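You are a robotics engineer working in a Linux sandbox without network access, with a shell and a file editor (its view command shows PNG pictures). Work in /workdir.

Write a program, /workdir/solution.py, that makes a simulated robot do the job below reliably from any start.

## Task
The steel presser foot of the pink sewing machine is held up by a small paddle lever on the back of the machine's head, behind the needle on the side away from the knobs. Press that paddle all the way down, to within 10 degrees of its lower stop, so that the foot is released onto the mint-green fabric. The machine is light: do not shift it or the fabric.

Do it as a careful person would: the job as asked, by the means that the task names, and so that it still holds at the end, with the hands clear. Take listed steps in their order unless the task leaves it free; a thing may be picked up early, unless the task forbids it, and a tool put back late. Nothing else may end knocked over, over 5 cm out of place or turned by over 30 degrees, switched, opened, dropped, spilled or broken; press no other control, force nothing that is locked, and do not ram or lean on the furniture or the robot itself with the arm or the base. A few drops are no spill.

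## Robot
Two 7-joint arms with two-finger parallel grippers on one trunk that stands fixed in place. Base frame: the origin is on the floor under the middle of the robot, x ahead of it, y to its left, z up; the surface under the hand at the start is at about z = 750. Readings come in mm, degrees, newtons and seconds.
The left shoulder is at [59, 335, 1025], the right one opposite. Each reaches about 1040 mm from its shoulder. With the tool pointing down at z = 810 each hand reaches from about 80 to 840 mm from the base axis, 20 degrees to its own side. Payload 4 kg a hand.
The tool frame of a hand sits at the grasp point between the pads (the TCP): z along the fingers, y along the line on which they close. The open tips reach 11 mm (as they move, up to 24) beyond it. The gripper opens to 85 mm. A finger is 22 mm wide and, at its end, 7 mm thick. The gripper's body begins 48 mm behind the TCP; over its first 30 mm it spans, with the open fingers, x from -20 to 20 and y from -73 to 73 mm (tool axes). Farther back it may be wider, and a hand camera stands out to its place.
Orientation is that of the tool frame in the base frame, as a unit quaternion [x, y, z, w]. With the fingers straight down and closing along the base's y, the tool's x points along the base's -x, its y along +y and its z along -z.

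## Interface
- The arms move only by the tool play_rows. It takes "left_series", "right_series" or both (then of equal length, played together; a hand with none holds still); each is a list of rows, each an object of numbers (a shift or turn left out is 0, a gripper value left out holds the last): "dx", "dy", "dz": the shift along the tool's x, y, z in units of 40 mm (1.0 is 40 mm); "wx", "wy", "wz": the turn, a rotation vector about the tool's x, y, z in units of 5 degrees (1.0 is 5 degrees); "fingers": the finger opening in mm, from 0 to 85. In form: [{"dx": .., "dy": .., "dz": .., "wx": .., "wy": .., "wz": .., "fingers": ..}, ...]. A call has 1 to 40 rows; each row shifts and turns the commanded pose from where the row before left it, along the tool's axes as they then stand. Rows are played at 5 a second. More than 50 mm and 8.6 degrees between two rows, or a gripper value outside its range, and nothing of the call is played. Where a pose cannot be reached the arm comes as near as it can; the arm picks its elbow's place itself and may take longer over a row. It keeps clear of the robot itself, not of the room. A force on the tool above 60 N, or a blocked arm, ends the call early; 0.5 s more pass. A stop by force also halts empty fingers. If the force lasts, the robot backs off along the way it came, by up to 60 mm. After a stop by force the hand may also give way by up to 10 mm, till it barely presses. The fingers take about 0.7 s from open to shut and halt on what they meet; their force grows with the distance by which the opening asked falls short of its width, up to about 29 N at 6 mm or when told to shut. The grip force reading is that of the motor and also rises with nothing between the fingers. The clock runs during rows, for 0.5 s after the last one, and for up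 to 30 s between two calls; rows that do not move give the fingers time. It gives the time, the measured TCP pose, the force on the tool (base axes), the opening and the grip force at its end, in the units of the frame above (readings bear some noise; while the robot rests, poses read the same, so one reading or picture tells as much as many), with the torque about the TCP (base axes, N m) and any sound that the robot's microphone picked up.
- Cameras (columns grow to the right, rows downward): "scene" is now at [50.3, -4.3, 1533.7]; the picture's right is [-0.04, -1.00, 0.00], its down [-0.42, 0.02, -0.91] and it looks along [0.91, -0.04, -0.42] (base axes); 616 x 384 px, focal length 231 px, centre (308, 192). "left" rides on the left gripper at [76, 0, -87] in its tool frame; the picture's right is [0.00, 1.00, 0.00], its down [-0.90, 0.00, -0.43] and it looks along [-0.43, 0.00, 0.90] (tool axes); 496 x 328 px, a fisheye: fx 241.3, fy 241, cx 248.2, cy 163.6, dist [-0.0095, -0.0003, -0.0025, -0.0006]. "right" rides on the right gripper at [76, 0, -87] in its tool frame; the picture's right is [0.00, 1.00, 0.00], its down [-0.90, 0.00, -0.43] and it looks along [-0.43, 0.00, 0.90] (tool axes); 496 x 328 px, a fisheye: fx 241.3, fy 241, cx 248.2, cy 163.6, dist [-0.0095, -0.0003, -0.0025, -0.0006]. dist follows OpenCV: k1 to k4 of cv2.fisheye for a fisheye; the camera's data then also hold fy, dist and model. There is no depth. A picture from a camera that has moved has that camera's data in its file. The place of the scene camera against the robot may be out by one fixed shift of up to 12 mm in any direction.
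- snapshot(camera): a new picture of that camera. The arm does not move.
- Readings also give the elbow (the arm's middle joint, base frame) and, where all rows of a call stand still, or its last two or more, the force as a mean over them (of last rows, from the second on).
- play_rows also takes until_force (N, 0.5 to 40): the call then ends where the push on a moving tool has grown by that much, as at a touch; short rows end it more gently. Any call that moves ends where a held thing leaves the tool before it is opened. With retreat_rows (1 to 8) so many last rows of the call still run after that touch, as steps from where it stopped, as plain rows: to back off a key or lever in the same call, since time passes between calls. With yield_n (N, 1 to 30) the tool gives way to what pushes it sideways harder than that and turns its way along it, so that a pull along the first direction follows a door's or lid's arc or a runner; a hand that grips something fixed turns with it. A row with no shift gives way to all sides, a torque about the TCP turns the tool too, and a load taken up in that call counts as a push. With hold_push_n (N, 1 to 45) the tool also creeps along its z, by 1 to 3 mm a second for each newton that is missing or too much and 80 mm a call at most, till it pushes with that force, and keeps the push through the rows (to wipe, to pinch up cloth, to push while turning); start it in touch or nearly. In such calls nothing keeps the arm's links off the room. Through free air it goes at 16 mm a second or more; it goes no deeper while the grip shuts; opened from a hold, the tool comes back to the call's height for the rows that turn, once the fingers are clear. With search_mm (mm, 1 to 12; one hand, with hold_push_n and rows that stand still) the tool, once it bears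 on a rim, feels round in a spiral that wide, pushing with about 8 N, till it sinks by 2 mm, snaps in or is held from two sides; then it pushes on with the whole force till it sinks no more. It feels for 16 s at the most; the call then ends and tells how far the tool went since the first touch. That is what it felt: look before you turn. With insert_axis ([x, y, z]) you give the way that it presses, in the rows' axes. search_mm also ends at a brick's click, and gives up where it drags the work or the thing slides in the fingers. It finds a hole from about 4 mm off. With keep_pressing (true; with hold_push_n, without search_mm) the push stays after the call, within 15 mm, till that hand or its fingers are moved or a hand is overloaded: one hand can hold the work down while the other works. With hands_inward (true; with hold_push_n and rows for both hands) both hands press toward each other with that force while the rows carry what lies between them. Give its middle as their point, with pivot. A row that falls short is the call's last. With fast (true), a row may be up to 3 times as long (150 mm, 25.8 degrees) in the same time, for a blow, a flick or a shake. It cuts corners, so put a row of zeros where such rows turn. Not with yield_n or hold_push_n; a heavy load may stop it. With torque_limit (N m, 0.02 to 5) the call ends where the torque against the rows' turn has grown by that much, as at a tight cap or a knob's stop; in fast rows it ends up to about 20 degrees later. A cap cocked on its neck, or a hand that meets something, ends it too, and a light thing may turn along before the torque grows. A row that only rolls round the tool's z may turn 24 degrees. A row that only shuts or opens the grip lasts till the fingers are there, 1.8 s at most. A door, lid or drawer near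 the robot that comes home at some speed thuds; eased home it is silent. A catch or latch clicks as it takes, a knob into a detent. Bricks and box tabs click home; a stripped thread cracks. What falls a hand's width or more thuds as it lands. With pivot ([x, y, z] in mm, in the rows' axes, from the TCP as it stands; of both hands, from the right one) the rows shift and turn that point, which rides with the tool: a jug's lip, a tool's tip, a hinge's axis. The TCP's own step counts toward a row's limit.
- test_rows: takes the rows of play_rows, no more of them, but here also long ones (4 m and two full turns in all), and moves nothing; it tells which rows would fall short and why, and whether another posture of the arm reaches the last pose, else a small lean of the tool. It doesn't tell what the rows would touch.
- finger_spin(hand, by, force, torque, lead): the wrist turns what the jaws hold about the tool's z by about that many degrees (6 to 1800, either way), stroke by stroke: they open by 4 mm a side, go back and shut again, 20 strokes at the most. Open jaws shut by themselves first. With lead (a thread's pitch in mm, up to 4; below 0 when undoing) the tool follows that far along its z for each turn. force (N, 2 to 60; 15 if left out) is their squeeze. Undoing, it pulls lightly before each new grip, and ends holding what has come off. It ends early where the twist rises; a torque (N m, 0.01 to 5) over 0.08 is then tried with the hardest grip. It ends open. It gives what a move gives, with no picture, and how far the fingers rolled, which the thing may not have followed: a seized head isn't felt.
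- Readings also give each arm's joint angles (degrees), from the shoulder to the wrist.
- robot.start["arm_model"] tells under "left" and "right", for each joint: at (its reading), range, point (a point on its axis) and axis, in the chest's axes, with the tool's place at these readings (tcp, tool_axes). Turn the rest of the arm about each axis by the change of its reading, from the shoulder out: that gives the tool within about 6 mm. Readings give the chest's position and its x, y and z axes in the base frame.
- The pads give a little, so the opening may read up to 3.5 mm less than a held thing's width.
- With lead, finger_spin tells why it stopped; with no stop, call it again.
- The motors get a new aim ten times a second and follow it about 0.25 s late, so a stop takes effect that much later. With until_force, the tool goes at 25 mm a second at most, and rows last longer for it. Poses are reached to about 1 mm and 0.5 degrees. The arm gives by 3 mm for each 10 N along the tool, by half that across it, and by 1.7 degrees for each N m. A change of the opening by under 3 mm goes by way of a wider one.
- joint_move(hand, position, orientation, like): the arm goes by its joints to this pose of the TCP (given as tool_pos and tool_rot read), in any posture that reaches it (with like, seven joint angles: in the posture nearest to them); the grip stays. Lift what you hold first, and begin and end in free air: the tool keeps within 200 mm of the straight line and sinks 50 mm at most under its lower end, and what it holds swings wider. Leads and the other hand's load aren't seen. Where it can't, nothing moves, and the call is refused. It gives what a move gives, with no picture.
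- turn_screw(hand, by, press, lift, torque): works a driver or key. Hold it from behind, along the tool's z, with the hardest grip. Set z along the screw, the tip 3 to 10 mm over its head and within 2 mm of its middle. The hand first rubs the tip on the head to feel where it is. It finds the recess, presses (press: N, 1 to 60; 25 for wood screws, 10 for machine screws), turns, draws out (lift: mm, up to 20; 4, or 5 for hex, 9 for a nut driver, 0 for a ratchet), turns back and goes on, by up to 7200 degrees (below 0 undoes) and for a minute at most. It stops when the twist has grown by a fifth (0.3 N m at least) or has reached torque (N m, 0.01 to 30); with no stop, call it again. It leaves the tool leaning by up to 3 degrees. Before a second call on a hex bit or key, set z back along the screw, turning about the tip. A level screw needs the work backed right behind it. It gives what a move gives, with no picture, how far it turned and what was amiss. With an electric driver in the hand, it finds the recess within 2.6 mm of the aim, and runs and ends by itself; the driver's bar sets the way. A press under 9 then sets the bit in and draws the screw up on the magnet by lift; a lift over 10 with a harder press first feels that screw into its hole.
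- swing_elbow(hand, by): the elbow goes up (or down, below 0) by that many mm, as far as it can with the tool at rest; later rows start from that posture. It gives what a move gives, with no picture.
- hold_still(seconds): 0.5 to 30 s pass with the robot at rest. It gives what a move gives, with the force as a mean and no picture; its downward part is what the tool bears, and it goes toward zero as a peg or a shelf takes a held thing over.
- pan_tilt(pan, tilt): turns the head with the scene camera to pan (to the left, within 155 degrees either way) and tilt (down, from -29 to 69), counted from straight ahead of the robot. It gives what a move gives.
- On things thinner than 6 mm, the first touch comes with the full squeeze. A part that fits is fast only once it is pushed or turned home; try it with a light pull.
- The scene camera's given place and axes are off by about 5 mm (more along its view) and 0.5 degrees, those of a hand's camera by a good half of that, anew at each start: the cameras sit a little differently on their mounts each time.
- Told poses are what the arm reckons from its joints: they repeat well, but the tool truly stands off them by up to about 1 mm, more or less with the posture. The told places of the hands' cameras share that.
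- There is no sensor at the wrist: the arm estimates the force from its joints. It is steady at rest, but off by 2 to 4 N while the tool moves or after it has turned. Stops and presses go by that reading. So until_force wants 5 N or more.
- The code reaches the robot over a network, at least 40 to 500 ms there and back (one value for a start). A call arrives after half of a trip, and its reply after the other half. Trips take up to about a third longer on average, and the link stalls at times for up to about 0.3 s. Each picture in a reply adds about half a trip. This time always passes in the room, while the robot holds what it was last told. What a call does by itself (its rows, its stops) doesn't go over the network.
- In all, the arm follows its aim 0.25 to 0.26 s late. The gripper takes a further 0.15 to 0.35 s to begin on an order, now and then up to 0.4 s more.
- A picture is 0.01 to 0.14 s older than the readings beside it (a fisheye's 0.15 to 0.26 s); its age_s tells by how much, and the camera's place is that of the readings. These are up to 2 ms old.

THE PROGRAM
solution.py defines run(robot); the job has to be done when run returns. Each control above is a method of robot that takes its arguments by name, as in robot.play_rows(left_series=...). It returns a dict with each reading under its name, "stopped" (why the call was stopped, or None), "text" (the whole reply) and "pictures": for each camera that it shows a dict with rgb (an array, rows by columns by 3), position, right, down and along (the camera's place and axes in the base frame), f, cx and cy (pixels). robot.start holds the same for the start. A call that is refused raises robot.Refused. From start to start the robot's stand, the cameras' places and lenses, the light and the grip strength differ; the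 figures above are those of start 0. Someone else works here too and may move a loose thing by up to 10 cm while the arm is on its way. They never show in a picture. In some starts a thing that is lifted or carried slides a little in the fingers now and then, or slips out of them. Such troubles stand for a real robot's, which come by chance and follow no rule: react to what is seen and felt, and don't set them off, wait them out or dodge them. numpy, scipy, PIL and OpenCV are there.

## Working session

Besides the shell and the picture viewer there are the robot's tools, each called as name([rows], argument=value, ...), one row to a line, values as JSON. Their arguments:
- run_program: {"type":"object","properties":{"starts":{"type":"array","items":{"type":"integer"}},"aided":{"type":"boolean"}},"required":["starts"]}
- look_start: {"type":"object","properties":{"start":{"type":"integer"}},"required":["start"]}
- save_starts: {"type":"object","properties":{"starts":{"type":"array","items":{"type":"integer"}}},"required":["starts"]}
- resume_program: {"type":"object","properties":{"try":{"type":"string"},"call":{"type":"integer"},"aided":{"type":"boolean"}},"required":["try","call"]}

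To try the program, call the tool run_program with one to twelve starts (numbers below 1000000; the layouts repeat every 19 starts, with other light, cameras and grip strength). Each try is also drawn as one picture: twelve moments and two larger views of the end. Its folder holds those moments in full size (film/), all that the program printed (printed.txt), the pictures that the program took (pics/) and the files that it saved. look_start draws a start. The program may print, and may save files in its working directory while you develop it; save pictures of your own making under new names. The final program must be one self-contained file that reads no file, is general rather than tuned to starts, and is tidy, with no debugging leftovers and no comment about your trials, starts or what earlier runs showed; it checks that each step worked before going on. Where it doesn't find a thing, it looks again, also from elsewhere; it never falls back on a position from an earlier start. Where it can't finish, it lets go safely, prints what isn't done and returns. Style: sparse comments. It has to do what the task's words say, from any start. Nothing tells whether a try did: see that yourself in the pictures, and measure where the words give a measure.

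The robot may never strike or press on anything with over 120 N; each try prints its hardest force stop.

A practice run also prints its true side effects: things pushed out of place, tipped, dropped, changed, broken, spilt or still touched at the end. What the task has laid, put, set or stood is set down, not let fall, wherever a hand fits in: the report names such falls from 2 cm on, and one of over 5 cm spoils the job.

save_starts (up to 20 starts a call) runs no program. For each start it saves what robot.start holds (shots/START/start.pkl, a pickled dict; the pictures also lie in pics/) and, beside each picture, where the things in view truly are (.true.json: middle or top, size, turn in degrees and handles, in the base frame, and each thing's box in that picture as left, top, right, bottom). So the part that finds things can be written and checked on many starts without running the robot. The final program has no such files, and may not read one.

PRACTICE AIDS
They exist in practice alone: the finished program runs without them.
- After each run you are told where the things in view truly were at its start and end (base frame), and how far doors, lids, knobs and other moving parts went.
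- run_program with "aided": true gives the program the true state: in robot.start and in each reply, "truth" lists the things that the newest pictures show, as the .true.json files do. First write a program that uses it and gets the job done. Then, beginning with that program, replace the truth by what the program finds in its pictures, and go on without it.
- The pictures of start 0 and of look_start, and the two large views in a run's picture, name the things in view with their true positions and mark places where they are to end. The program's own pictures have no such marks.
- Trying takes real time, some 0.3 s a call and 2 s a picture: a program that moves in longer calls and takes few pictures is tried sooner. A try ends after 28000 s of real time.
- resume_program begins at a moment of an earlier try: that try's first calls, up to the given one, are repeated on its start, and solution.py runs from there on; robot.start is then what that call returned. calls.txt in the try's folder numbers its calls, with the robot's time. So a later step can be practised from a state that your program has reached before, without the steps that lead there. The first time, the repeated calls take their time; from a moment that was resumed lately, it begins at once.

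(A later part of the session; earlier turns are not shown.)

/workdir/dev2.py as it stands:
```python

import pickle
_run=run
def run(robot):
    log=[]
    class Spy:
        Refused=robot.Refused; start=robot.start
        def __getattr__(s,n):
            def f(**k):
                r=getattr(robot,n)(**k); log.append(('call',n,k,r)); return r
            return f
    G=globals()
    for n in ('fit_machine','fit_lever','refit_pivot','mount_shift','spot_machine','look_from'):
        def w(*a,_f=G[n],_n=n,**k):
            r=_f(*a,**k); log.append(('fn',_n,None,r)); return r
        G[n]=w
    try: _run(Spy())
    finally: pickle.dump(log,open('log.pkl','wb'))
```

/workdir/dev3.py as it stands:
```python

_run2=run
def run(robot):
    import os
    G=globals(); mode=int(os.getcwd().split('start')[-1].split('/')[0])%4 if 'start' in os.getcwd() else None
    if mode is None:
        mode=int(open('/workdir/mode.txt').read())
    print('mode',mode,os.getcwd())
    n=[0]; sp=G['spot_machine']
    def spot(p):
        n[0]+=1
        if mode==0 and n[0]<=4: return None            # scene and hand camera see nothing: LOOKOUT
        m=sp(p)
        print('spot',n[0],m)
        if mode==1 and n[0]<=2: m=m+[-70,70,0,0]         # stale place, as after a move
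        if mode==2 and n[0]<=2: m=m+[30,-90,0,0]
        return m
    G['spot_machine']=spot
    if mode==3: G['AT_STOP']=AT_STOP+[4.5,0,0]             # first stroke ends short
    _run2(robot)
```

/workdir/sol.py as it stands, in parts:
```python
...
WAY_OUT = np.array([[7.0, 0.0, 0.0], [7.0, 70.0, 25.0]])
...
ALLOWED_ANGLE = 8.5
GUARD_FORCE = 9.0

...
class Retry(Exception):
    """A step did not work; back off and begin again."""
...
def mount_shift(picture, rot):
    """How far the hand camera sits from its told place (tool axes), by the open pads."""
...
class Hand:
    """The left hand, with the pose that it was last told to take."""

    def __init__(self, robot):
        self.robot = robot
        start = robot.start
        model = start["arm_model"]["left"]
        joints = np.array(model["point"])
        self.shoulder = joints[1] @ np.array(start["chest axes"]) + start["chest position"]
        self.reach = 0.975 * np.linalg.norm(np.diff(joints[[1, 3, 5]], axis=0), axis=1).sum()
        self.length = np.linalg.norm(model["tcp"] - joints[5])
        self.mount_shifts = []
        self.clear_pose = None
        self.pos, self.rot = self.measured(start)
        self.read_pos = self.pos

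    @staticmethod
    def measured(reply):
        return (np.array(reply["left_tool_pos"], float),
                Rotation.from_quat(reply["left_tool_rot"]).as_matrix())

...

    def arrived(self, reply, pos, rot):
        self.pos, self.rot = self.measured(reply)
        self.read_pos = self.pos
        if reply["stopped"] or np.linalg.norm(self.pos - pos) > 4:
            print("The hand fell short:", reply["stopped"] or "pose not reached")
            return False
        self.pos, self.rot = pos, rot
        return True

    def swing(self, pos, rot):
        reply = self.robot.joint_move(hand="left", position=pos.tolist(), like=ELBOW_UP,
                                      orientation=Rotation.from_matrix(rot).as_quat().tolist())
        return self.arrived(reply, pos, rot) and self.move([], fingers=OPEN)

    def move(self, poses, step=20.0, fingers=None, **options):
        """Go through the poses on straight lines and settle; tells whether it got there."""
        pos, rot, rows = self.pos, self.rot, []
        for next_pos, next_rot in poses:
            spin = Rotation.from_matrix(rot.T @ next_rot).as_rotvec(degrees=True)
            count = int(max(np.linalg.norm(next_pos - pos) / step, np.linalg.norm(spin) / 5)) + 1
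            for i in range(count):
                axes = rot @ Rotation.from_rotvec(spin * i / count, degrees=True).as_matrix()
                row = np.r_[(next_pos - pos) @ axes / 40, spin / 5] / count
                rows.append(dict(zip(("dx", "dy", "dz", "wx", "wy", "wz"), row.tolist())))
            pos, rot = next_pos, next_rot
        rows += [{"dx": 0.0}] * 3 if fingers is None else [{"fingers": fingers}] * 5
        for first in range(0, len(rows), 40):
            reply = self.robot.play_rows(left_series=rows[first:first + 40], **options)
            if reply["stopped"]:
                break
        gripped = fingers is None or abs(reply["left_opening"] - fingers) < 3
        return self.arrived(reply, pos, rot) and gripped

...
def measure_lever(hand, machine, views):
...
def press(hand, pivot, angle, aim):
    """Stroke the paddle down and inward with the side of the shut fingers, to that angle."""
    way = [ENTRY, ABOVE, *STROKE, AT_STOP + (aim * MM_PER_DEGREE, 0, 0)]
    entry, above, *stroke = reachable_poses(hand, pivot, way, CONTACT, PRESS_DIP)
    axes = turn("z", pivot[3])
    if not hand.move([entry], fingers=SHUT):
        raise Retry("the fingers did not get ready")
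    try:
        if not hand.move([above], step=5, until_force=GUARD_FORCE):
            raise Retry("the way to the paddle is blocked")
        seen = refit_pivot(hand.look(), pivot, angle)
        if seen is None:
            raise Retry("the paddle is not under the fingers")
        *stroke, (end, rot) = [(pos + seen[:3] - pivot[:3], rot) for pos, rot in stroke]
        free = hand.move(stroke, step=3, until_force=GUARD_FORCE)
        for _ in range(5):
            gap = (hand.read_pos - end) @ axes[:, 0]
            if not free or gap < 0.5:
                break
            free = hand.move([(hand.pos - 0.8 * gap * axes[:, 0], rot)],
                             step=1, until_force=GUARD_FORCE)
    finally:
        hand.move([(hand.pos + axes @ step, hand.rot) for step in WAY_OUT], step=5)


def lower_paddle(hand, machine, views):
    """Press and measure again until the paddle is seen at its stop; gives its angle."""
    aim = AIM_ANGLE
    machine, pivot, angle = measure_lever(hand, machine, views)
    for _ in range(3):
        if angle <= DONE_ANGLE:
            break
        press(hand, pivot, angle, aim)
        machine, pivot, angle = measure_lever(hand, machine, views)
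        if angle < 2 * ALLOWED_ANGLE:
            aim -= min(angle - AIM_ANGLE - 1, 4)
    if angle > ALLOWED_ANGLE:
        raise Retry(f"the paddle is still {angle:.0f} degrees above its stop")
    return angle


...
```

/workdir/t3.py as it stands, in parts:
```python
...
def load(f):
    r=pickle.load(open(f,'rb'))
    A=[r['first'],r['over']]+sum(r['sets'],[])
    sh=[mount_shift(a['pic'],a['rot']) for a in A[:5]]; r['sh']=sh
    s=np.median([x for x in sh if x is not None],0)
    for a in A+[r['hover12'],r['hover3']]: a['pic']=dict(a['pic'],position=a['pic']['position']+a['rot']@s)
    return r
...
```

```bash
cd /workdir && cat > rep2.py <<'E'
import pickle,sys,numpy as np
from scipy.spatial.transform import Rotation as R
np.set_printoptions(precision=1,suppress=True,linewidth=200)
def track(d):
    pos=None
    for kind,n,k,r in pickle.load(open(d+'/log.pkl','rb')):
        if kind=='call' and n in('joint_move','play_rows'):
            if n=='joint_move': pos=np.array(k['position']); rot=R.from_quat(k['orientation'])
            else:
                for w in k['left_series']:
                    pos=pos+rot.apply([w.get(a,0)*40 for a in('dx','dy','dz')]); rot=rot*R.from_rotvec([w.get(a,0)*5 for a in('wx','wy','wz')],degrees=True)
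            e=np.array(r['left_tool_pos'])-pos; er=(R.from_quat(r['left_tool_rot'])*rot.inv()).as_rotvec(degrees=True)
            yield n,k,r,pos,e,er
            if np.linalg.norm(e)>TOL: pos=np.array(r['left_tool_pos']); rot=R.from_quat(r['left_tool_rot'])
        elif n in('fit_lever','refit_pivot'): yield n,None,r,None,None,None
TOL=4
if __name__=='__main__':
  for d in sys.argv[1:]:
    print('==',d)
    for n,k,r,pos,e,er in track(d):
        if k is None: print('    ',n,r)
        else: print(n[:4],len(k.get('left_series',[])),'U' if 'until_force' in k else ' ',r['time_s'],pos,'err',e,er,'F',r['left_ft_force'],np.round(r['left_joint angles']).astype(int))
E
python rep2.py runs/010_start23 | head -90
```

```text
== runs/010_start23
join 0   9.7 [ 712.5  240.1 1044.1] err [0.  0.2 0.4] [-0.  -0.3  0.1] F [-6.3, -5.9, 0.9] [-13  47   1  56 -52  82  19]
play 5   11.3 [ 712.5  240.1 1044.1] err [-0.1  0.   0.6] [-0.  -0.3  0.1] F [-6.0, -5.9, 0.4] [-13  47   1  56 -52  82  19]
play 6   15.3 [ 715.5  240.4 1044.8] err [-0.3 -0.2 -0.2] [-0.1 -0.2  0.2] F [-3.7, -7.1, 0.6] [-13  48   1  55 -52  83  19]
play 12   18.3 [778.1 178.2 945.7] err [ 0.   0.1 -0.1] [ 0. -0. -0.] F [-6.7, -5.1, 0.2] [-12  66  -5  45 -60  78  22]
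play 10   21.2 [773.2  87.5 917.6] err [0.3 0.3 0.1] [-0.1 -0.   0.2] F [-3.7, -4.9, 0.9] [  2  60   2  50 -54  66  16]
play 12   24.6 [771.5 101.7 879.9] err [-0.1  0.1  0. ] [ 0.1 -0.   0.1] F [-4.7, -6.0, 1.0] [-11  77 -14  50 -70  73  36]
play 9   27.4 [771.5  95.1 898.3] err [-0.1  0.1  0.1] [-0.2 -0.1  0.2] F [-2.7, -4.6, 2.0] [ -6  67  -8  53 -63  67  28]
     fit_lever (array([752.4,  28.2, 877.1,   0.1]), np.float64(54.47490754838347), 0.7197316182006852)
play 8   32.3 [781.2 105.5 925.8] err [-0.4  0.3  0.4] [-0.2  0.  -0.1] F [-4.8, -4.8, 0.1] [-10  71 -12  49 -67  73  29]
play 16 U 36.1 [781.3  45.5 910.8] err [ 0.1 -0.3 -0.6] [-0.2  0.  -0.1] F [0.5, 1.8, 0.3] [ -5  72 -12  50 -70  68  30]
     refit_pivot [752.1  28.2 877.7   0.1]
play 24 U 41.6 [777.   45.5 852.4] err [ 0.1  0.3 -1.5] [-0.2  0.  -0.1] F [-1.1, -2.9, -0.2] [ -5  77 -13  49 -70  67  35]
play 20   46.2 [783.9 115.5 877.4] err [ 0.7  1.  -1.9] [-0.2  0.  -0.1] F [-1.2, -1.2, 2.5] [-11  76 -12  46 -67  73  31]
play 11   50.0 [772.   87.3 916.7] err [ 0.6  1.4 -1.2] [ 0.  -0.1  0. ] F [0.6, -1.3, 1.0] [  2  60   2  51 -55  66  17]
play 12   53.4 [770.3 101.4 879. ] err [ 0.6  1.5 -1.6] [ 0.1 -0.1  0.2] F [0.8, -2.2, 1.2] [-11  77 -14  51 -71  73  36]
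play 9   56.2 [770.3  94.9 897.5] err [ 0.5  1.7 -1.6] [-0.3 -0.1 -0.3] F [0.7, -2.9, 0.3] [ -6  67  -7  53 -64  68  29]
     fit_lever (array([752.4,  28.5, 877.3,   0. ]), np.float64(11.140348078416729), 0.7054196230317291)
play 8   61.2 [781.3 105.7 926.1] err [ 0.5  1.3 -0.9] [ 0.1 -0.1 -0.2] F [-1.0, -3.7, 1.3] [-10  71 -11  48 -67  74  28]
play 16 U 64.9 [781.3  45.7 911.1] err [ 0.8  1.5 -2.1] [ 0.1 -0.1 -0.2] F [-1.1, 1.3, 0.4] [ -5  72 -13  49 -68  68  29]
     refit_pivot [752.6  28.5 878.7   0. ]
play 24 U 70.5 [777.5  45.7 853.4] err [ 1.1  0.9 -2. ] [ 0.1  0.1 -0.2] F [2.7, 0.3, -0.9] [ -5  77 -12  48 -70  67  34]
play 6 U 72.3 [775.2  45.7 853.4] err [ 1.5  1.  -1.6] [ 0.1 -0.1 -0.2] F [0.0, -1.1, -0.9] [ -5  77 -12  49 -70  67  35]
play 4 U 73.7 [774.4  45.7 853.4] err [ 1.6  1.1 -1.9] [ 0.1 -0.1 -0.2] F [1.3, 0.5, 0.3] [ -5  77 -12  50 -70  67  35]
play 20   78.3 [781.4 115.7 878.4] err [ 2.4  1.8 -2. ] [ 0.1 -0.1 -0.2] F [0.2, 1.6, 0.6] [-10  76 -11  46 -67  74  31]
play 11   82.0 [772.2  87.3 916.6] err [ 1.8  2.2 -1.5] [ 0.   0.  -0.1] F [-2.2, 1.9, 1.6] [  1  61   1  50 -54  66  16]
play 12   85.5 [770.4 101.4 878.9] err [ 2.4  2.4 -2.2] [-0.2 -0.2 -0.2] F [-1.6, -0.3, -0.9] [-11  77 -14  49 -70  74  36]
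play 17   89.4 [ 715.5  240.4 1044.8] err [-0.2 -0.9  0.3] [0.1 0.1 0.1] F [-0.4, 2.2, 1.6] [-13  48   1  54 -52  83  18]
join 0   92.5 [ 715.5  240.3 1045.1] err [-0.4  0.4 -0.1] [0.1 0.1 0.1] F [-0.5, 2.7, 1.5] [-13  48   1  54 -52  83  18]
play 5   94.1 [ 715.5  240.3 1045.1] err [-0.4  0.2 -0.2] [ 0.1  0.1 -0.1] F [-0.7, 2.9, 1.6] [-13  48   1  54 -52  83  18]
play 6   98.2 [ 715.5  240.3 1045.1] err [-0.4  0.2 -0.2] [ 0.1  0.  -0. ] F [-0.9, 2.9, 1.3] [-13  48   1  54 -52  83  18]
play 12   101.1 [778.2 178.3 946.1] err [-0.4 -0.4  0. ] [0.  0.1 0.2] F [-1.0, 0.7, 3.3] [-12  65  -5  46 -60  78  23]
play 9   104.0 [771.2 100.6 942. ] err [0.1 0.3 0. ] [-0.1 -0.1 -0.1] F [0.5, 1.2, 1.2] [  3  58   3  48 -49  68  12]
play 11   107.2 [769.8 125.3 893.7] err [-0.   0.5  0.4] [ 0.2 -0.1 -0.1] F [0.0, 1.3, 1.2] [-12  73 -13  51 -66  73  33]
play 8   109.8 [786.5 100.1 909.1] err [-0.1  0.4  0. ] [ 0.1  0.2 -0. ] F [-1.7, 0.4, -0.8] [ -4  66  -6  47 -58  69  21]
     fit_lever (array([752.9,  28.5, 877.4,  -0.1]), np.float64(8.05402989289992), 0.6183943730466137)
play 9   114.7 [782.  105.6 926.1] err [-0.   0.3  0.1] [-0.2  0.  -0. ] F [-0.6, 1.1, 1.3] [-10  71 -12  48 -67  73  28]
play 16 U 118.5 [781.9  45.6 911.1] err [ 0.5  0.2 -0.8] [-0.2  0.  -0. ] F [-1.2, -0.1, -0.1] [ -5  72 -13  49 -68  68  29]
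     refit_pivot [753.3  28.5 878.6  -0.1]
play 24 U 124.0 [778.3  45.7 853.4] err [ 1.2  0.2 -0.4] [-0.2  0.  -0. ] F [2.1, -0.2, 0.2] [ -6  78 -14  48 -69  67  34]
play 4 U 125.4 [777.6  45.7 853.4] err [ 1.   0.4 -0.4] [-0.2  0.  -0. ] F [-0.3, -0.9, -0.8] [ -6  78 -14  48 -69  66  34]
play 20   130.0 [784.8 115.6 878.4] err [ 1.   0.8 -0.7] [-0.2  0.  -0. ] F [-2.3, -1.5, -0.4] [-11  77 -13  45 -66  73  30]
play 11   133.8 [770.7 101.1 941.7] err [ 1.2  1.4 -0.1] [ 0.1 -0.2  0.2] F [1.2, 0.0, 0.4] [  3  58   4  48 -50  68  12]
play 11   137.0 [769.3 125.8 893.5] err [ 1.2  0.8 -0.4] [-0.2  0.  -0. ] F [-1.3, -1.7, 0.6] [-12  73 -13  51 -66  73  33]
play 8   139.7 [786.  100.6 908.8] err [ 1.4  0.6 -0.2] [-0.1 -0.3 -0.3] F [-1.7, 0.4, -1.1] [ -4  67  -5  47 -58  69  22]
     fit_lever (array([752.4,  27.8, 876.8,  -0. ]), np.float64(8.896969053011565), 0.6933701807053761)
play 9   144.4 [781.3 105.  925.5] err [ 1.3  0.6 -0.8] [ 0.1  0.  -0.1] F [-0.8, -0.3, 0.4] [-10  72 -13  48 -66  73  28]
play 16 U 148.2 [781.3  45.  910.5] err [ 1.5  0.7 -1. ] [ 0.1  0.  -0.1] F [-0.3, -0.2, -0.6] [ -5  72 -13  49 -68  68  29]
     refit_pivot [752.5  27.8 878.2  -0. ]
play 24 U 153.8 [777.4  45.  852.9] err [ 2.3  1.  -0.9] [ 0.1  0.  -0.1] F [0.7, -0.8, 0.1] [ -6  78 -14  48 -69  67  34]
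play 7 U 155.7 [774.2  45.  852.9] err [ 2.6  1.  -1.2] [ 0.1  0.  -0.1] F [0.5, 1.6, 0.1] [ -6  77 -14  49 -69  66  34]
play 4 U 157.1 [773.4  45.  852.9] err [ 2.2  0.9 -1.5] [ 0.1  0.  -0.1] F [-0.5, 0.2, 0.4] [ -6  77 -14  50 -69  66  35]
play 20   161.7 [780.4 115.  877.9] err [ 2.5  1.5 -1.4] [ 0.1  0.  -0.1] F [-0.4, -0.5, -1.4] [-11  76 -13  46 -66  73  31]
play 11   165.5 [770.4 100.6 941.3] err [ 2.6  1.8 -1.7] [ 0.  -0.1  0.2] F [-0.9, -0.2, 1.9] [  3  58   5  48 -50  69  12]
play 11   168.7 [769.  125.3 893.1] err [ 3.3  1.4 -1.3] [ 0.2 -0.1  0.2] F [-1.9, 0.3, 1.8] [-12  73 -12  51 -67  73  33]
play 8   171.3 [785.7 100.1 908.5] err [ 3.5  1.7 -0.8] [-0.3 -0.1  0. ] F [-1.2, -0.5, 0.0] [ -4  67  -4  46 -59  69  21]
     fit_lever (array([752.4,  28.5, 877.4,   0.2]), np.float64(7.981568091932514), 0.6412803056501073)
play 9   176.1 [781.1 105.8 926.1] err [ 3.   1.4 -1.6] [ 0.1 -0.2 -0.1] F [-1.0, -1.3, -0.6] [-10  71 -12  48 -66  73  28]
play 16 U 179.9 [781.3  45.8 911.1] err [ 3.   1.4 -2.2] [ 0.1 -0.2 -0.1] F [-1.4, 1.3, 1.3] [ -6  72 -14  49 -68  67  29]
play 20   184.5 [791.  117.2 933.9] err [0.4 0.7 0. ] [0. 0. 0.] F [-0.2, -1.9, 0.2] [-10  72 -11  44 -66  75  26]
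play 15   188.9 [ 715.5  240.3 1045.1] err [ 0.4  0.6 -0.6] [-0.1  0.2  0.3] F [1.4, 0.7, 0.6] [-14  48  -1  54 -50  82  18]
join 0   192.0 [ 712.8  240.1 1044.5] err [-0.1  0.1  0.3] [-0.1  0.2 -0.1] F [1.7, 1.2, 0.0] [-13  47   2  56 -52  83  19]
play 5   193.6 [ 712.8  240.1 1044.5] err [-0.1  0.3  0.1] [-0.1  0.2 -0.1] F [1.8, 1.3, -0.2] [-13  47   2  56 -52  83  19]
play 6   197.8 [ 715.   240.1 1045.6] err [-0.3  0.2  0. ] [-0.1  0.2  0.3] F [1.0, 0.4, 0.8] [-13  48   2  55 -52  83  19]
play 12   200.7 [777.7 178.1 946.5] err [-0.  -0.1 -0.1] [0.3 0.  0.1] F [0.3, 0.5, -0.3] [-12  65  -5  46 -60  78  23]
play 10   203.7 [773.1  86.9 916.6] err [-0.3  0.2  0.1] [-0.4  0.3 -0.1] F [-0.6, 0.9, 1.6] [  1  60   1  50 -54  66  16]
play 11   206.9 [771.4 101.1 878.9] err [-0.   0.3 -0.2] [-0.2  0.1 -0. ] F [-0.4, -0.3, 0.1] [-11  77 -14  50 -70  73  36]
play 9   209.8 [771.4  94.5 897.4] err [ 0.2  0.2 -0.2] [-0.2  0.1 -0. ] F [-0.6, -1.9, -0.7] [ -6  67  -7  53 -64  68  28]
     fit_lever (array([752.9,  28.9, 877.4,  -0.1]), np.float64(7.5261587118987165), 0.704385540439585)
play 8   214.5 [782.  106.  926.1] err [ 0.1 -0.2  0.3] [ 0.1  0.  -0. ] F [1.9, -0.3, -0.7] [-10  71 -12  48 -67  73  28]
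play 16 U 218.3 [781.9  46.  911.1] err [ 0.5 -0.7 -0.3] [ 0.1  0.  -0. ] F [-1.7, -0.7, 1.2] [ -5  72 -13  49 -68  68  29]
     refit_pivot [753.   28.9 878.8  -0.1]
play 24 U 223.8 [778.   46.  853.6] err [ 0.9 -0.4 -0.8] [ 0.1  0.  -0. ] F [1.0, 3.1, 1.7] [ -5  77 -12  49 -70  67  34]
play 20   228.4 [785.1 116.  878.6] err [ 2.   0.1 -0.8] [ 0.1  0.  -0. ] F [0.1, 2.0, -0.6] [-10  76 -11  45 -67  74  30]
play 11   232.2 [772.8  87.4 917. ] err [ 1.4  0.9 -0.8] [-0.1 -0.   0.2] F [-0.4, 2.1, -0.4] [  2  60   1  50 -54  66  16]
play 12   235.6 [771.2 101.5 879.3] err [ 1.7  0.8 -1.3] [ 0.1 -0.1  0.2] F [1.8, 1.5, -0.7] [-11  77 -14  50 -71  73  36]
play 9   238.3 [771.1  95.  897.7] err [ 1.5  0.7 -1.3] [-0.1 -0.   0.1] F [-0.2, 0.0, -2.1] [ -6  67  -7  53 -64  68  28]
     fit_lever (array([752.7,  28.7, 877.4,  -0.1]), np.float64(7.544644934114169), 0.705901152073628)
play 8   242.8 [781.8 105.8 926.1] err [ 1.3  0.6 -0.8] [0.1 0.1 0.2] F [1.3, 1.2, 2.3] [-10  71 -11  48 -68  73  28]
play 16 U 246.6 [781.6  45.8 911.1] err [ 1.8  0.9 -1.6] [0.  0.2 0.2] F [-0.6, 1.0, -1.3] [ -5  72 -13  49 -69  68  29]
     refit_pivot [753.   28.7 878.9  -0.1]
play 24 U 252.1 [777.9  45.8 853.6] err [ 2.3  0.3 -2.1] [0.  0.2 0.2] F [-1.8, -0.9, -0.3] [ -5  77 -12  48 -71  67  34]
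play 7 U 254.1 [774.7  45.9 853.6] err [ 2.6  0.2 -1.7] [0.  0.2 0.2] F [1.3, -0.4, 0.4] [ -5  77 -12  49 -71  67  35]
play 4 U 255.5 [773.9  45.9 853.6] err [ 2.3  0.2 -1.8] [0.  0.2 0.2] F [0.9, 0.6, 0.5] [ -5  77 -12  50 -71  67  35]
play 20   260.1 [781.  115.8 878.6] err [ 3.1  1.1 -1.9] [0.  0.2 0.2] F [-1.5, 0.7, -2.2] [-10  76 -11  46 -68  74  31]
play 10   263.7 [772.9  87.3 917. ] err [ 2.9  1.2 -2.4] [-0.1 -0.  -0.1] F [-1.4, 1.2, 0.4] [  2  61   1  50 -54  66  16]
play 11   266.9 [771.2 101.5 879.3] err [ 3.   1.7 -2.3] [-0.  -0.2 -0. ] F [1.6, 2.2, -1.0] [-11  77 -13  49 -71  74  35]
play 17   270.8 [ 715.   240.1 1045.6] err [ 0.4 -0.5  0.2] [ 0.  -0.1  0. ] F [1.1, 0.7, -1.3] [-14  48  -1  54 -51  83  18]
join 0   273.9 [ 715.5  240.1 1045. ] err [-0.3  0.5 -0.2] [ 0.  -0.1  0. ] F [0.5, 1.4, -2.3] [-14  48  -1  54 -51  83  18]
play 5   275.4 [ 715.5  240.1 1045. ] err [-0.4  0.5 -0.2] [ 0.  -0.1  0. ] F [0.5, 1.1, -1.9] [-14  48  -1  54 -51  83  18]
```

```bash
cd /workdir && cat > t6.py <<'E'
import pickle,numpy as np,sol,glob
from scipy.spatial.transform import Rotation as R
np.set_printoptions(precision=2,suppress=True,linewidth=200)
for d in sorted(glob.glob('runs/0*/log.pkl')):
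    L=pickle.load(open(d,'rb')); old=[];new=[];cp=[]; last=None
    for kind,n,k,r in L:
        if kind=='call' and 'left_tool_pos' in r: last=r
        if n=='snapshot' and k['camera']=='left': pic=r['pictures']['left']
        if n=='mount_shift' and last is not None and len(new)<10:
            pos,rot=sol.Hand.measured(last); old.append(r); new.append(sol.mount_shift(pic,rot)); cp.append((pic['position']-pos)@rot)
    print(d,np.mean(old,0),np.std(old,0),np.mean(new,0),np.std(new,0),'cam',np.mean(cp,0),np.std(cp,0))
E
python t6.py
```

```text
runs/008_start100/log.pkl [-2.27 -3.67 -0.06] [0.22 0.3  0.3 ] [-2.28 -3.88 -0.06] [0.17 0.11 0.28] cam [ 76.34  -0.08 -86.09] [0.2  0.21 0.21]
runs/008_start101/log.pkl [ 2.   -3.01  3.21] [0.1  0.21 0.08] [ 2.1  -3.16  3.31] [0.05 0.13 0.06] cam [ 76.39  -0.22 -87.05] [0.14 0.22 0.12]
runs/008_start102/log.pkl [-0.68 -1.99  3.82] [0.17 0.15 0.1 ] [-0.66 -2.03  3.85] [0.06 0.13 0.11] cam [ 76.39  -0.43 -87.06] [0.1  0.27 0.14]
runs/009_start20/log.pkl [0.95 0.49 1.07] [0.08 0.21 0.13] [1.02 0.39 1.16] [0.07 0.06 0.2 ] cam [ 75.93  -0.43 -87.  ] [0.22 0.15 0.17]
runs/010_start21/log.pkl [0.48 1.21 1.22] [0.14 0.41 0.18] [0.52 1.42 1.25] [0.11 0.13 0.1 ] cam [ 76.31   0.23 -86.2 ] [0.08 0.18 0.15]
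runs/010_start22/log.pkl [-0.2   0.53  3.91] [0.27 0.3  0.33] [-0.18  0.47  4.05] [0.15 0.1  0.31] cam [ 75.74  -0.08 -86.83] [0.17 0.13 0.14]
runs/010_start23/log.pkl [ 0.7  -2.55 -2.02] [0.28 0.31 0.29] [ 0.79 -2.5  -1.96] [0.17 0.08 0.3 ] cam [ 76.61  -0.36 -87.12] [0.14 0.15 0.12]
```

```bash
cd /workdir && python - <<'E'
s=open('sol.py').read()
def rep(a,b):
    global s
    assert s.count(a)==1,a
    s=s.replace(a,b)
rep('"""The left hand, with the pose that it was last told to take."""','"""The left hand, with its pose as last read."""')
rep('''        self.pos, self.rot = self.measured(start)
        self.read_pos = self.pos
''','''        self.pos, self.rot = self.measured(start)
''')
rep('''    def arrived(self, reply, pos, rot):
        self.pos, self.rot = self.measured(reply)
        self.read_pos = self.pos
''','''    def arrived(self, reply, pos):
        self.pos, self.rot = self.measured(reply)
''')
rep('''        self.pos, self.rot = pos, rot
        return True''','''        return True''')
rep('self.arrived(reply, pos, rot) and self.move','self.arrived(reply, pos) and self.move')
rep('self.arrived(reply, pos, rot) and gripped','self.arrived(reply, pos) and gripped')
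rep('hand.read_pos','hand.pos')
rep('GUARD_FORCE = 9.0','GUARD_FORCE = 10.0')
open('sol.py','w').write(s)
E
cat sol.py dev2.py dev3.py > solution.py; sed -i 's/^TOL=4/TOL=0/' rep2.py
```

```text
(no output)
```

run_program(starts=[23], aided=true)

```text
start 23: the program ran to its end; ended at 124 s after 55 calls; force stops 0; side effects: none; picture: runs/011_start23/film.png
truly, at the start (base frame, mm): sewing light button middle [685.0, -92.0, 930.0], slid to -0.0 (shut 0.0, open 2.0); speed switch middle [678.0, -101.0, 905.0], slid to 0.0 (shut 0.0, open 10.0); top thread bobbin middle [675.0, -49.0, 924.0], turned -90.0 degrees; handwheel middle [716.0, -143.0, 908.0], turned to 0.0 degrees (shut 0.0, open 360.0); bobbin winder spindle middle [722.0, -82.0, 974.0], turned to 0.0 degrees (shut 0.0, open 360.0); start and stop button middle [671.0, -100.0, 854.0], slid to -0.0 (shut 0.0, open 2.0); thread tension knob middle [666.0, 0.0, 924.0], turned to 135.0 degrees (shut 0.0, open 270.0); lint brush middle [641.0, -216.0, 754.0], turned -82.0 degrees; sewing machine middle [714.0, -21.0, 879.0], turned -90.0 degrees; bobbin cover middle [685.0, 30.0, 802.0], slid to 0.0 (shut 0.0, open 34.0); presser foot middle [725.0, 29.0, 824.0], slid to 4.5 (shut 0.0, open 7.0); dotted fabric piece middle [711.0, 64.0, 802.0], its own corners [[667.0, 104.0, 792.0], [667.0, 23.0, 804.0], [755.0, 23.0, 804.0], [755.0, 104.0, 790.0]], 96% lying open; fabric offcut middle [825.0, -302.0, 750.0], its own corners [[798.0, -280.0, 750.0], [811.0, -329.0, 750.0], [851.0, -325.0, 750.0], [839.0, -276.0, 750.0]], 100% lying open
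truly, at the end (base frame, mm): presser foot lever middle [760.0, 27.0, 860.0], turned to 6.1 degrees (shut 0.0, open 75.0); sewing light button middle [685.0, -92.0, 930.0], slid to -0.0 (shut 0.0, open 2.0); speed switch middle [678.0, -101.0, 905.0], slid to 0.0 (shut 0.0, open 10.0); top thread bobbin middle [675.0, -49.0, 924.0], turned -90.0 degrees; handwheel middle [716.0, -143.0, 908.0], turned to 0.0 degrees (shut 0.0, open 360.0); bobbin winder spindle middle [722.0, -82.0, 974.0], turned to 0.0 degrees (shut 0.0, open 360.0); start and stop button middle [671.0, -100.0, 854.0], slid to -0.0 (shut 0.0, open 2.0); thread tension knob middle [666.0, 0.0, 924.0], turned to 135.0 degrees (shut 0.0, open 270.0); needle bar middle [720.0, 29.0, 854.0], slid to 0.2 (shut 0.0, open 15.0); dotted fabric piece middle [711.0, 64.0, 802.0], its own corners [[667.0, 105.0, 795.0], [667.0, 23.0, 804.0], [755.0, 23.0, 804.0], [754.0, 104.0, 789.0]], 97% lying open; floral fabric piece middle [712.0, 65.0, 800.0], its own corners [[668.0, 104.0, 788.0], [668.0, 24.0, 803.0], [756.0, 24.0, 803.0], [756.0, 104.0, 788.0]], 98% lying open; lint brush middle [641.0, -216.0, 754.0], turned -82.0 degrees; presser foot middle [725.0, 29.0, 820.0], slid to 0.5 (shut 0.0, open 7.0); pin dish middle [780.0, 330.0, 756.0], turned -90.0 degrees; sewing machine middle [714.0, -21.0, 879.0], turned -90.0 degrees; bobbin cover middle [685.0, 30.0, 802.0], slid to 0.0 (shut 0.0, open 34.0)
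truly, parts that move: sewing light button slides from 0 (shut) to 2 (open) mm: -0 at the start, -0 to -0 on the way, -0 at the end; speed switch slides from 0 (shut) to 10 (open) mm: 0 at the start, 0 to 0 on the way, 0 at the end; handwheel turns from 0 (shut) to 360 (open) degrees: 0 at the start, 0 to 0 on the way, 0 at the end; bobbin winder spindle turns from 0 (shut) to 360 (open) degrees: 0 at the start, 0 to 0 on the way, 0 at the end; start and stop button slides from 0 (shut) to 2 (open) mm: -0 at the start, -0 to -0 on the way, -0 at the end; thread tension knob turns from 0 (shut) to 270 (open) degrees: 135 at the start, 135 to 135 on the way, 135 at the end; bobbin cover slides from 0 (shut) to 34 (open) mm: 0 at the start, 0 to 0 on the way, 0 at the end; presser foot slides from 0 (shut) to 7 (open) mm: 4.5 at the start, 0.5 to 4.5 on the way, 0.5 at the end
mode 3 /workdir/runs/011_start23
spot 1 [ 7.20326269e+02 -2.31293554e+01  7.50817918e+02  2.89278685e-02]
spot 2 [ 7.21317040e+02 -2.31739497e+01  7.51294234e+02 -1.96928398e-01]
Done: the paddle is 6.0 degrees above its lower stop.
```

```bash
cd /workdir && python rep2.py runs/011_start23 | cut -c1-110
```

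```text
== runs/011_start23
join 0   9.8 [ 712.5  240.2 1044.5] err [ 0.  -0.1  0.7] [ 0.1 -0.  -0.1] F [-6.5, -5.5, 0.8] [-13  47   1  56
play 5   11.4 [ 712.5  240.1 1045.2] err [ 0.   0.  -0.1] [0. 0. 0.] F [-6.0, -5.5, 0.3] [-13  47   1  56 -52 
play 6   15.5 [ 714.5  240.2 1045. ] err [ 0.  -0.  -0.1] [ 0.1 -0.   0.1] F [-4.4, -6.0, 0.3] [-13  48   1  5
play 12   18.5 [777.3 178.2 946. ] err [-0.3 -0.3  0. ] [-0.1 -0.  -0.2] F [-7.3, -6.1, 0.7] [-12  65  -5  46 
play 10   21.5 [772.5  87.6 917. ] err [ 0.4 -0.2  0.1] [-0.3  0.2 -0.1] F [-3.2, -5.0, 1.8] [  2  60   2  51 
play 11   24.8 [770.7 101.7 879.2] err [-0.   0.3  0.5] [0.1 0.1 0.4] F [-4.5, -5.7, 1.3] [-11  76 -14  52 -71
play 8   27.4 [770.7  95.2 897.7] err [-0.  -0.3 -0.4] [-0.2 -0.3 -0.1] F [-2.9, -4.4, 1.7] [ -6  67  -8  54 -
     fit_lever (array([752.5,  28.4, 877.2,  -0. ]), np.float64(54.49515327675232), 0.7083464817241597)
play 7   31.9 [781.5 105.5 925.9] err [-0.6  0.1 -0.5] [ 0.1  0.1 -0.2] F [-5.3, -5.0, -0.5] [-10  71 -12  48 
play 16 U 35.7 [781.4  45.5 910.9] err [-0.2 -0.2  0.7] [0.1 0.1 0.3] F [1.0, 0.6, 1.1] [ -5  72 -12  50 -70  
     refit_pivot [752.3  28.4 877.7  -0. ]
play 24 U 41.3 [777.2  45.5 852.4] err [ 1.2 -0.1  0.2] [ 0.1 -0.  -0.2] F [-1.1, -0.3, -0.8] [ -5  77 -12  48
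play 4 U 42.6 [777.8  45.4 852.6] err [ 0.2 -0.  -0.4] [ 0.1 -0.   0.2] F [1.2, -0.2, -0.4] [ -5  77 -13  50 -
play 20   47.2 [785.  115.4 877.2] err [-0.1  1.  -0.6] [0. 0. 0.] F [0.6, -0.6, 2.7] [-10  76 -12  46 -67  73
play 10   50.6 [772.6  87.  916.9] err [ 0.1 -0.1  0.5] [-0.2 -0.2  0. ] F [-0.1, -0.9, 2.4] [  2  60   2  51 
play 11   53.8 [770.9 101.1 879.2] err [ 0.2  0.3 -0.3] [ 0.   0.3 -0.2] F [1.6, 0.8, 2.0] [-11  77 -14  50 -7
play 8   56.5 [770.9  94.6 897.7] err [-0.3  0.2  0. ] [-0.2 -0.3  0.4] F [1.8, -1.3, 0.8] [ -6  67  -8  54 -6
     fit_lever (array([752.7,  28.5, 877.2,  -0.1]), np.float64(11.536771351780978), 0.7295571595961203)
play 7   61.0 [781.7 105.6 925.9] err [ 0.1 -0.3  0.1] [ 0.1  0.1 -0.2] F [-0.4, -1.6, 1.9] [-10  71 -12  48 -
play 16 U 64.8 [781.6  45.6 910.9] err [ 0.4 -0.6 -0.6] [ 0.1  0.1 -0.2] F [0.4, 1.2, -0.1] [ -5  72 -13  49 -
     refit_pivot [752.7  28.5 878.4  -0.1]
play 24 U 70.3 [777.6  45.6 853.1] err [ 0.2 -0.3 -0.7] [ 0.1 -0.2  0.2] F [1.9, -0.1, -0.8] [ -5  77 -12  50 
play 5 U 71.9 [776.3  45.3 852.4] err [ 0.5 -0.1  0.2] [ 0.1 -0.2  0.2] F [0.0, -1.3, -0.4] [ -5  77 -12  50 -
play 4 U 73.3 [776.1  45.2 852.6] err [-0.9 -0.1  0.1] [-0.3  0.  -0.3] F [-0.8, 1.8, 0.8] [ -5  77 -12  50 -7
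play 20   77.9 [782.3 115.1 877.7] err [-1.  -0.5  0.6] [0. 0. 0.] F [-0.4, 3.4, 0.6] [-10  76 -11  46 -68  74
play 11   81.7 [772.7  87.2 916.5] err [0.9 0.2 0.1] [ 0.3  0.1 -0. ] F [-2.1, 2.5, 1.5] [  2  60   1  50 -54 
play 12   85.1 [771.  101.4 878.8] err [-0.4  0.  -0.2] [-0.3  0.   0. ] F [-2.3, 1.1, -0.5] [-11  77 -14  50 
play 9   87.9 [771.   94.8 897.3] err [-0.3 -0.3  0. ] [ 0.3 -0.1  0.1] F [-1.5, 0.8, -0.1] [ -6  67  -7  54 -
     fit_lever (array([752.6,  28.4, 877.4,  -0. ]), np.float64(6.509324706455676), 0.7010608898129747)
play 8   92.6 [781.6 105.6 926.1] err [ 0.5  0.2 -0.1] [-0.1 -0.1  0.1] F [0.3, 1.9, 0.7] [-10  71 -11  48 -68
play 16 U 96.4 [781.6  45.6 911.1] err [-0.7 -0.5  0.4] [-0.2 -0.1 -0.3] F [-0.6, -0.4, -0.4] [ -5  72 -13  49
     refit_pivot [752.9  28.4 878.5  -0. ]
play 24 U 102.0 [777.8  45.6 853.2] err [-0.3  0.3 -0.5] [ 0.1 -0.  -0.1] F [0.0, -0.3, 2.0] [ -5  77 -13  49 
play 6 U 103.8 [775.1  45.9 852.7] err [ 0.2 -0.3 -0.2] [ 0.1 -0.  -0.1] F [0.7, 0.9, -0.6] [ -5  77 -12  50 -
play 4 U 105.2 [774.6  45.6 852.5] err [-0.1 -0.  -0.2] [ 0.1 -0.  -0.1] F [-0.4, -0.6, -0.1] [ -5  76 -12  50
play 20   109.8 [781.5 115.6 877.3] err [-0.   0.7  0.1] [0. 0. 0.] F [-2.1, -0.8, -2.0] [-10  76 -10  47 -68 
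play 10   113.4 [772.5  87.2 917. ] err [ 0.5 -0.2 -0.1] [-0.   0.4  0.3] F [-2.1, 0.6, -2.9] [  2  60   2  50
play 11   116.6 [770.8 101.4 879.2] err [0.1 0.2 0.2] [-0.2 -0.   0.2] F [-0.3, 0.2, -0.8] [-12  77 -15  51 -7
play 9   119.4 [770.8  94.8 897.7] err [-0.5 -0.4 -0.2] [ 0.1 -0.2 -0.1] F [-0.4, -1.0, -1.1] [ -6  67  -6  54
     fit_lever (array([752.6,  28.6, 877.1,   0. ]), np.float64(6.031601871666716), 0.7327447814386815)
play 16   124.2 [ 714.5  240.2 1045. ] err [ 0.7  0.4 -0.4] [ 0.3 -0.1  0. ] F [-0.8, -0.5, -1.1] [-13  48   0
```

```bash
cd /workdir && python - <<'E'
s=open('sol.py').read()
def rep(a,b):
    global s
    assert s.count(a)==1,a
    s=s.replace(a,b)
rep('''        hand.move([(hand.pos + axes @ step, hand.rot) for step in WAY_OUT], step=5)
''','''        clear = hand.move([(hand.pos + axes @ step, hand.rot) for step in WAY_OUT], step=5)
    if not clear:
        raise Retry("the fingers did not come clear of the paddle")
''')
rep('''        machine, pivot, angle = measure_lever(hand, machine, views)
        if angle < 2''','''        before = pivot
        machine, pivot, angle = measure_lever(hand, machine, views)
        if np.linalg.norm(pivot[:2] - before[:2]) > 5:
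            print("The machine is no longer where it stood before the press.")
        if angle < 2''')
open('sol.py','w').write(s)
E
cp sol.py solution.py; python -m pyflakes solution.py 2>&1 | head; python -c "import solution"; awk 'length>100' solution.py; grep -nE "open\(|pickle|truth" solution.py
```

```text
python3.13: No module named pyflakes
```

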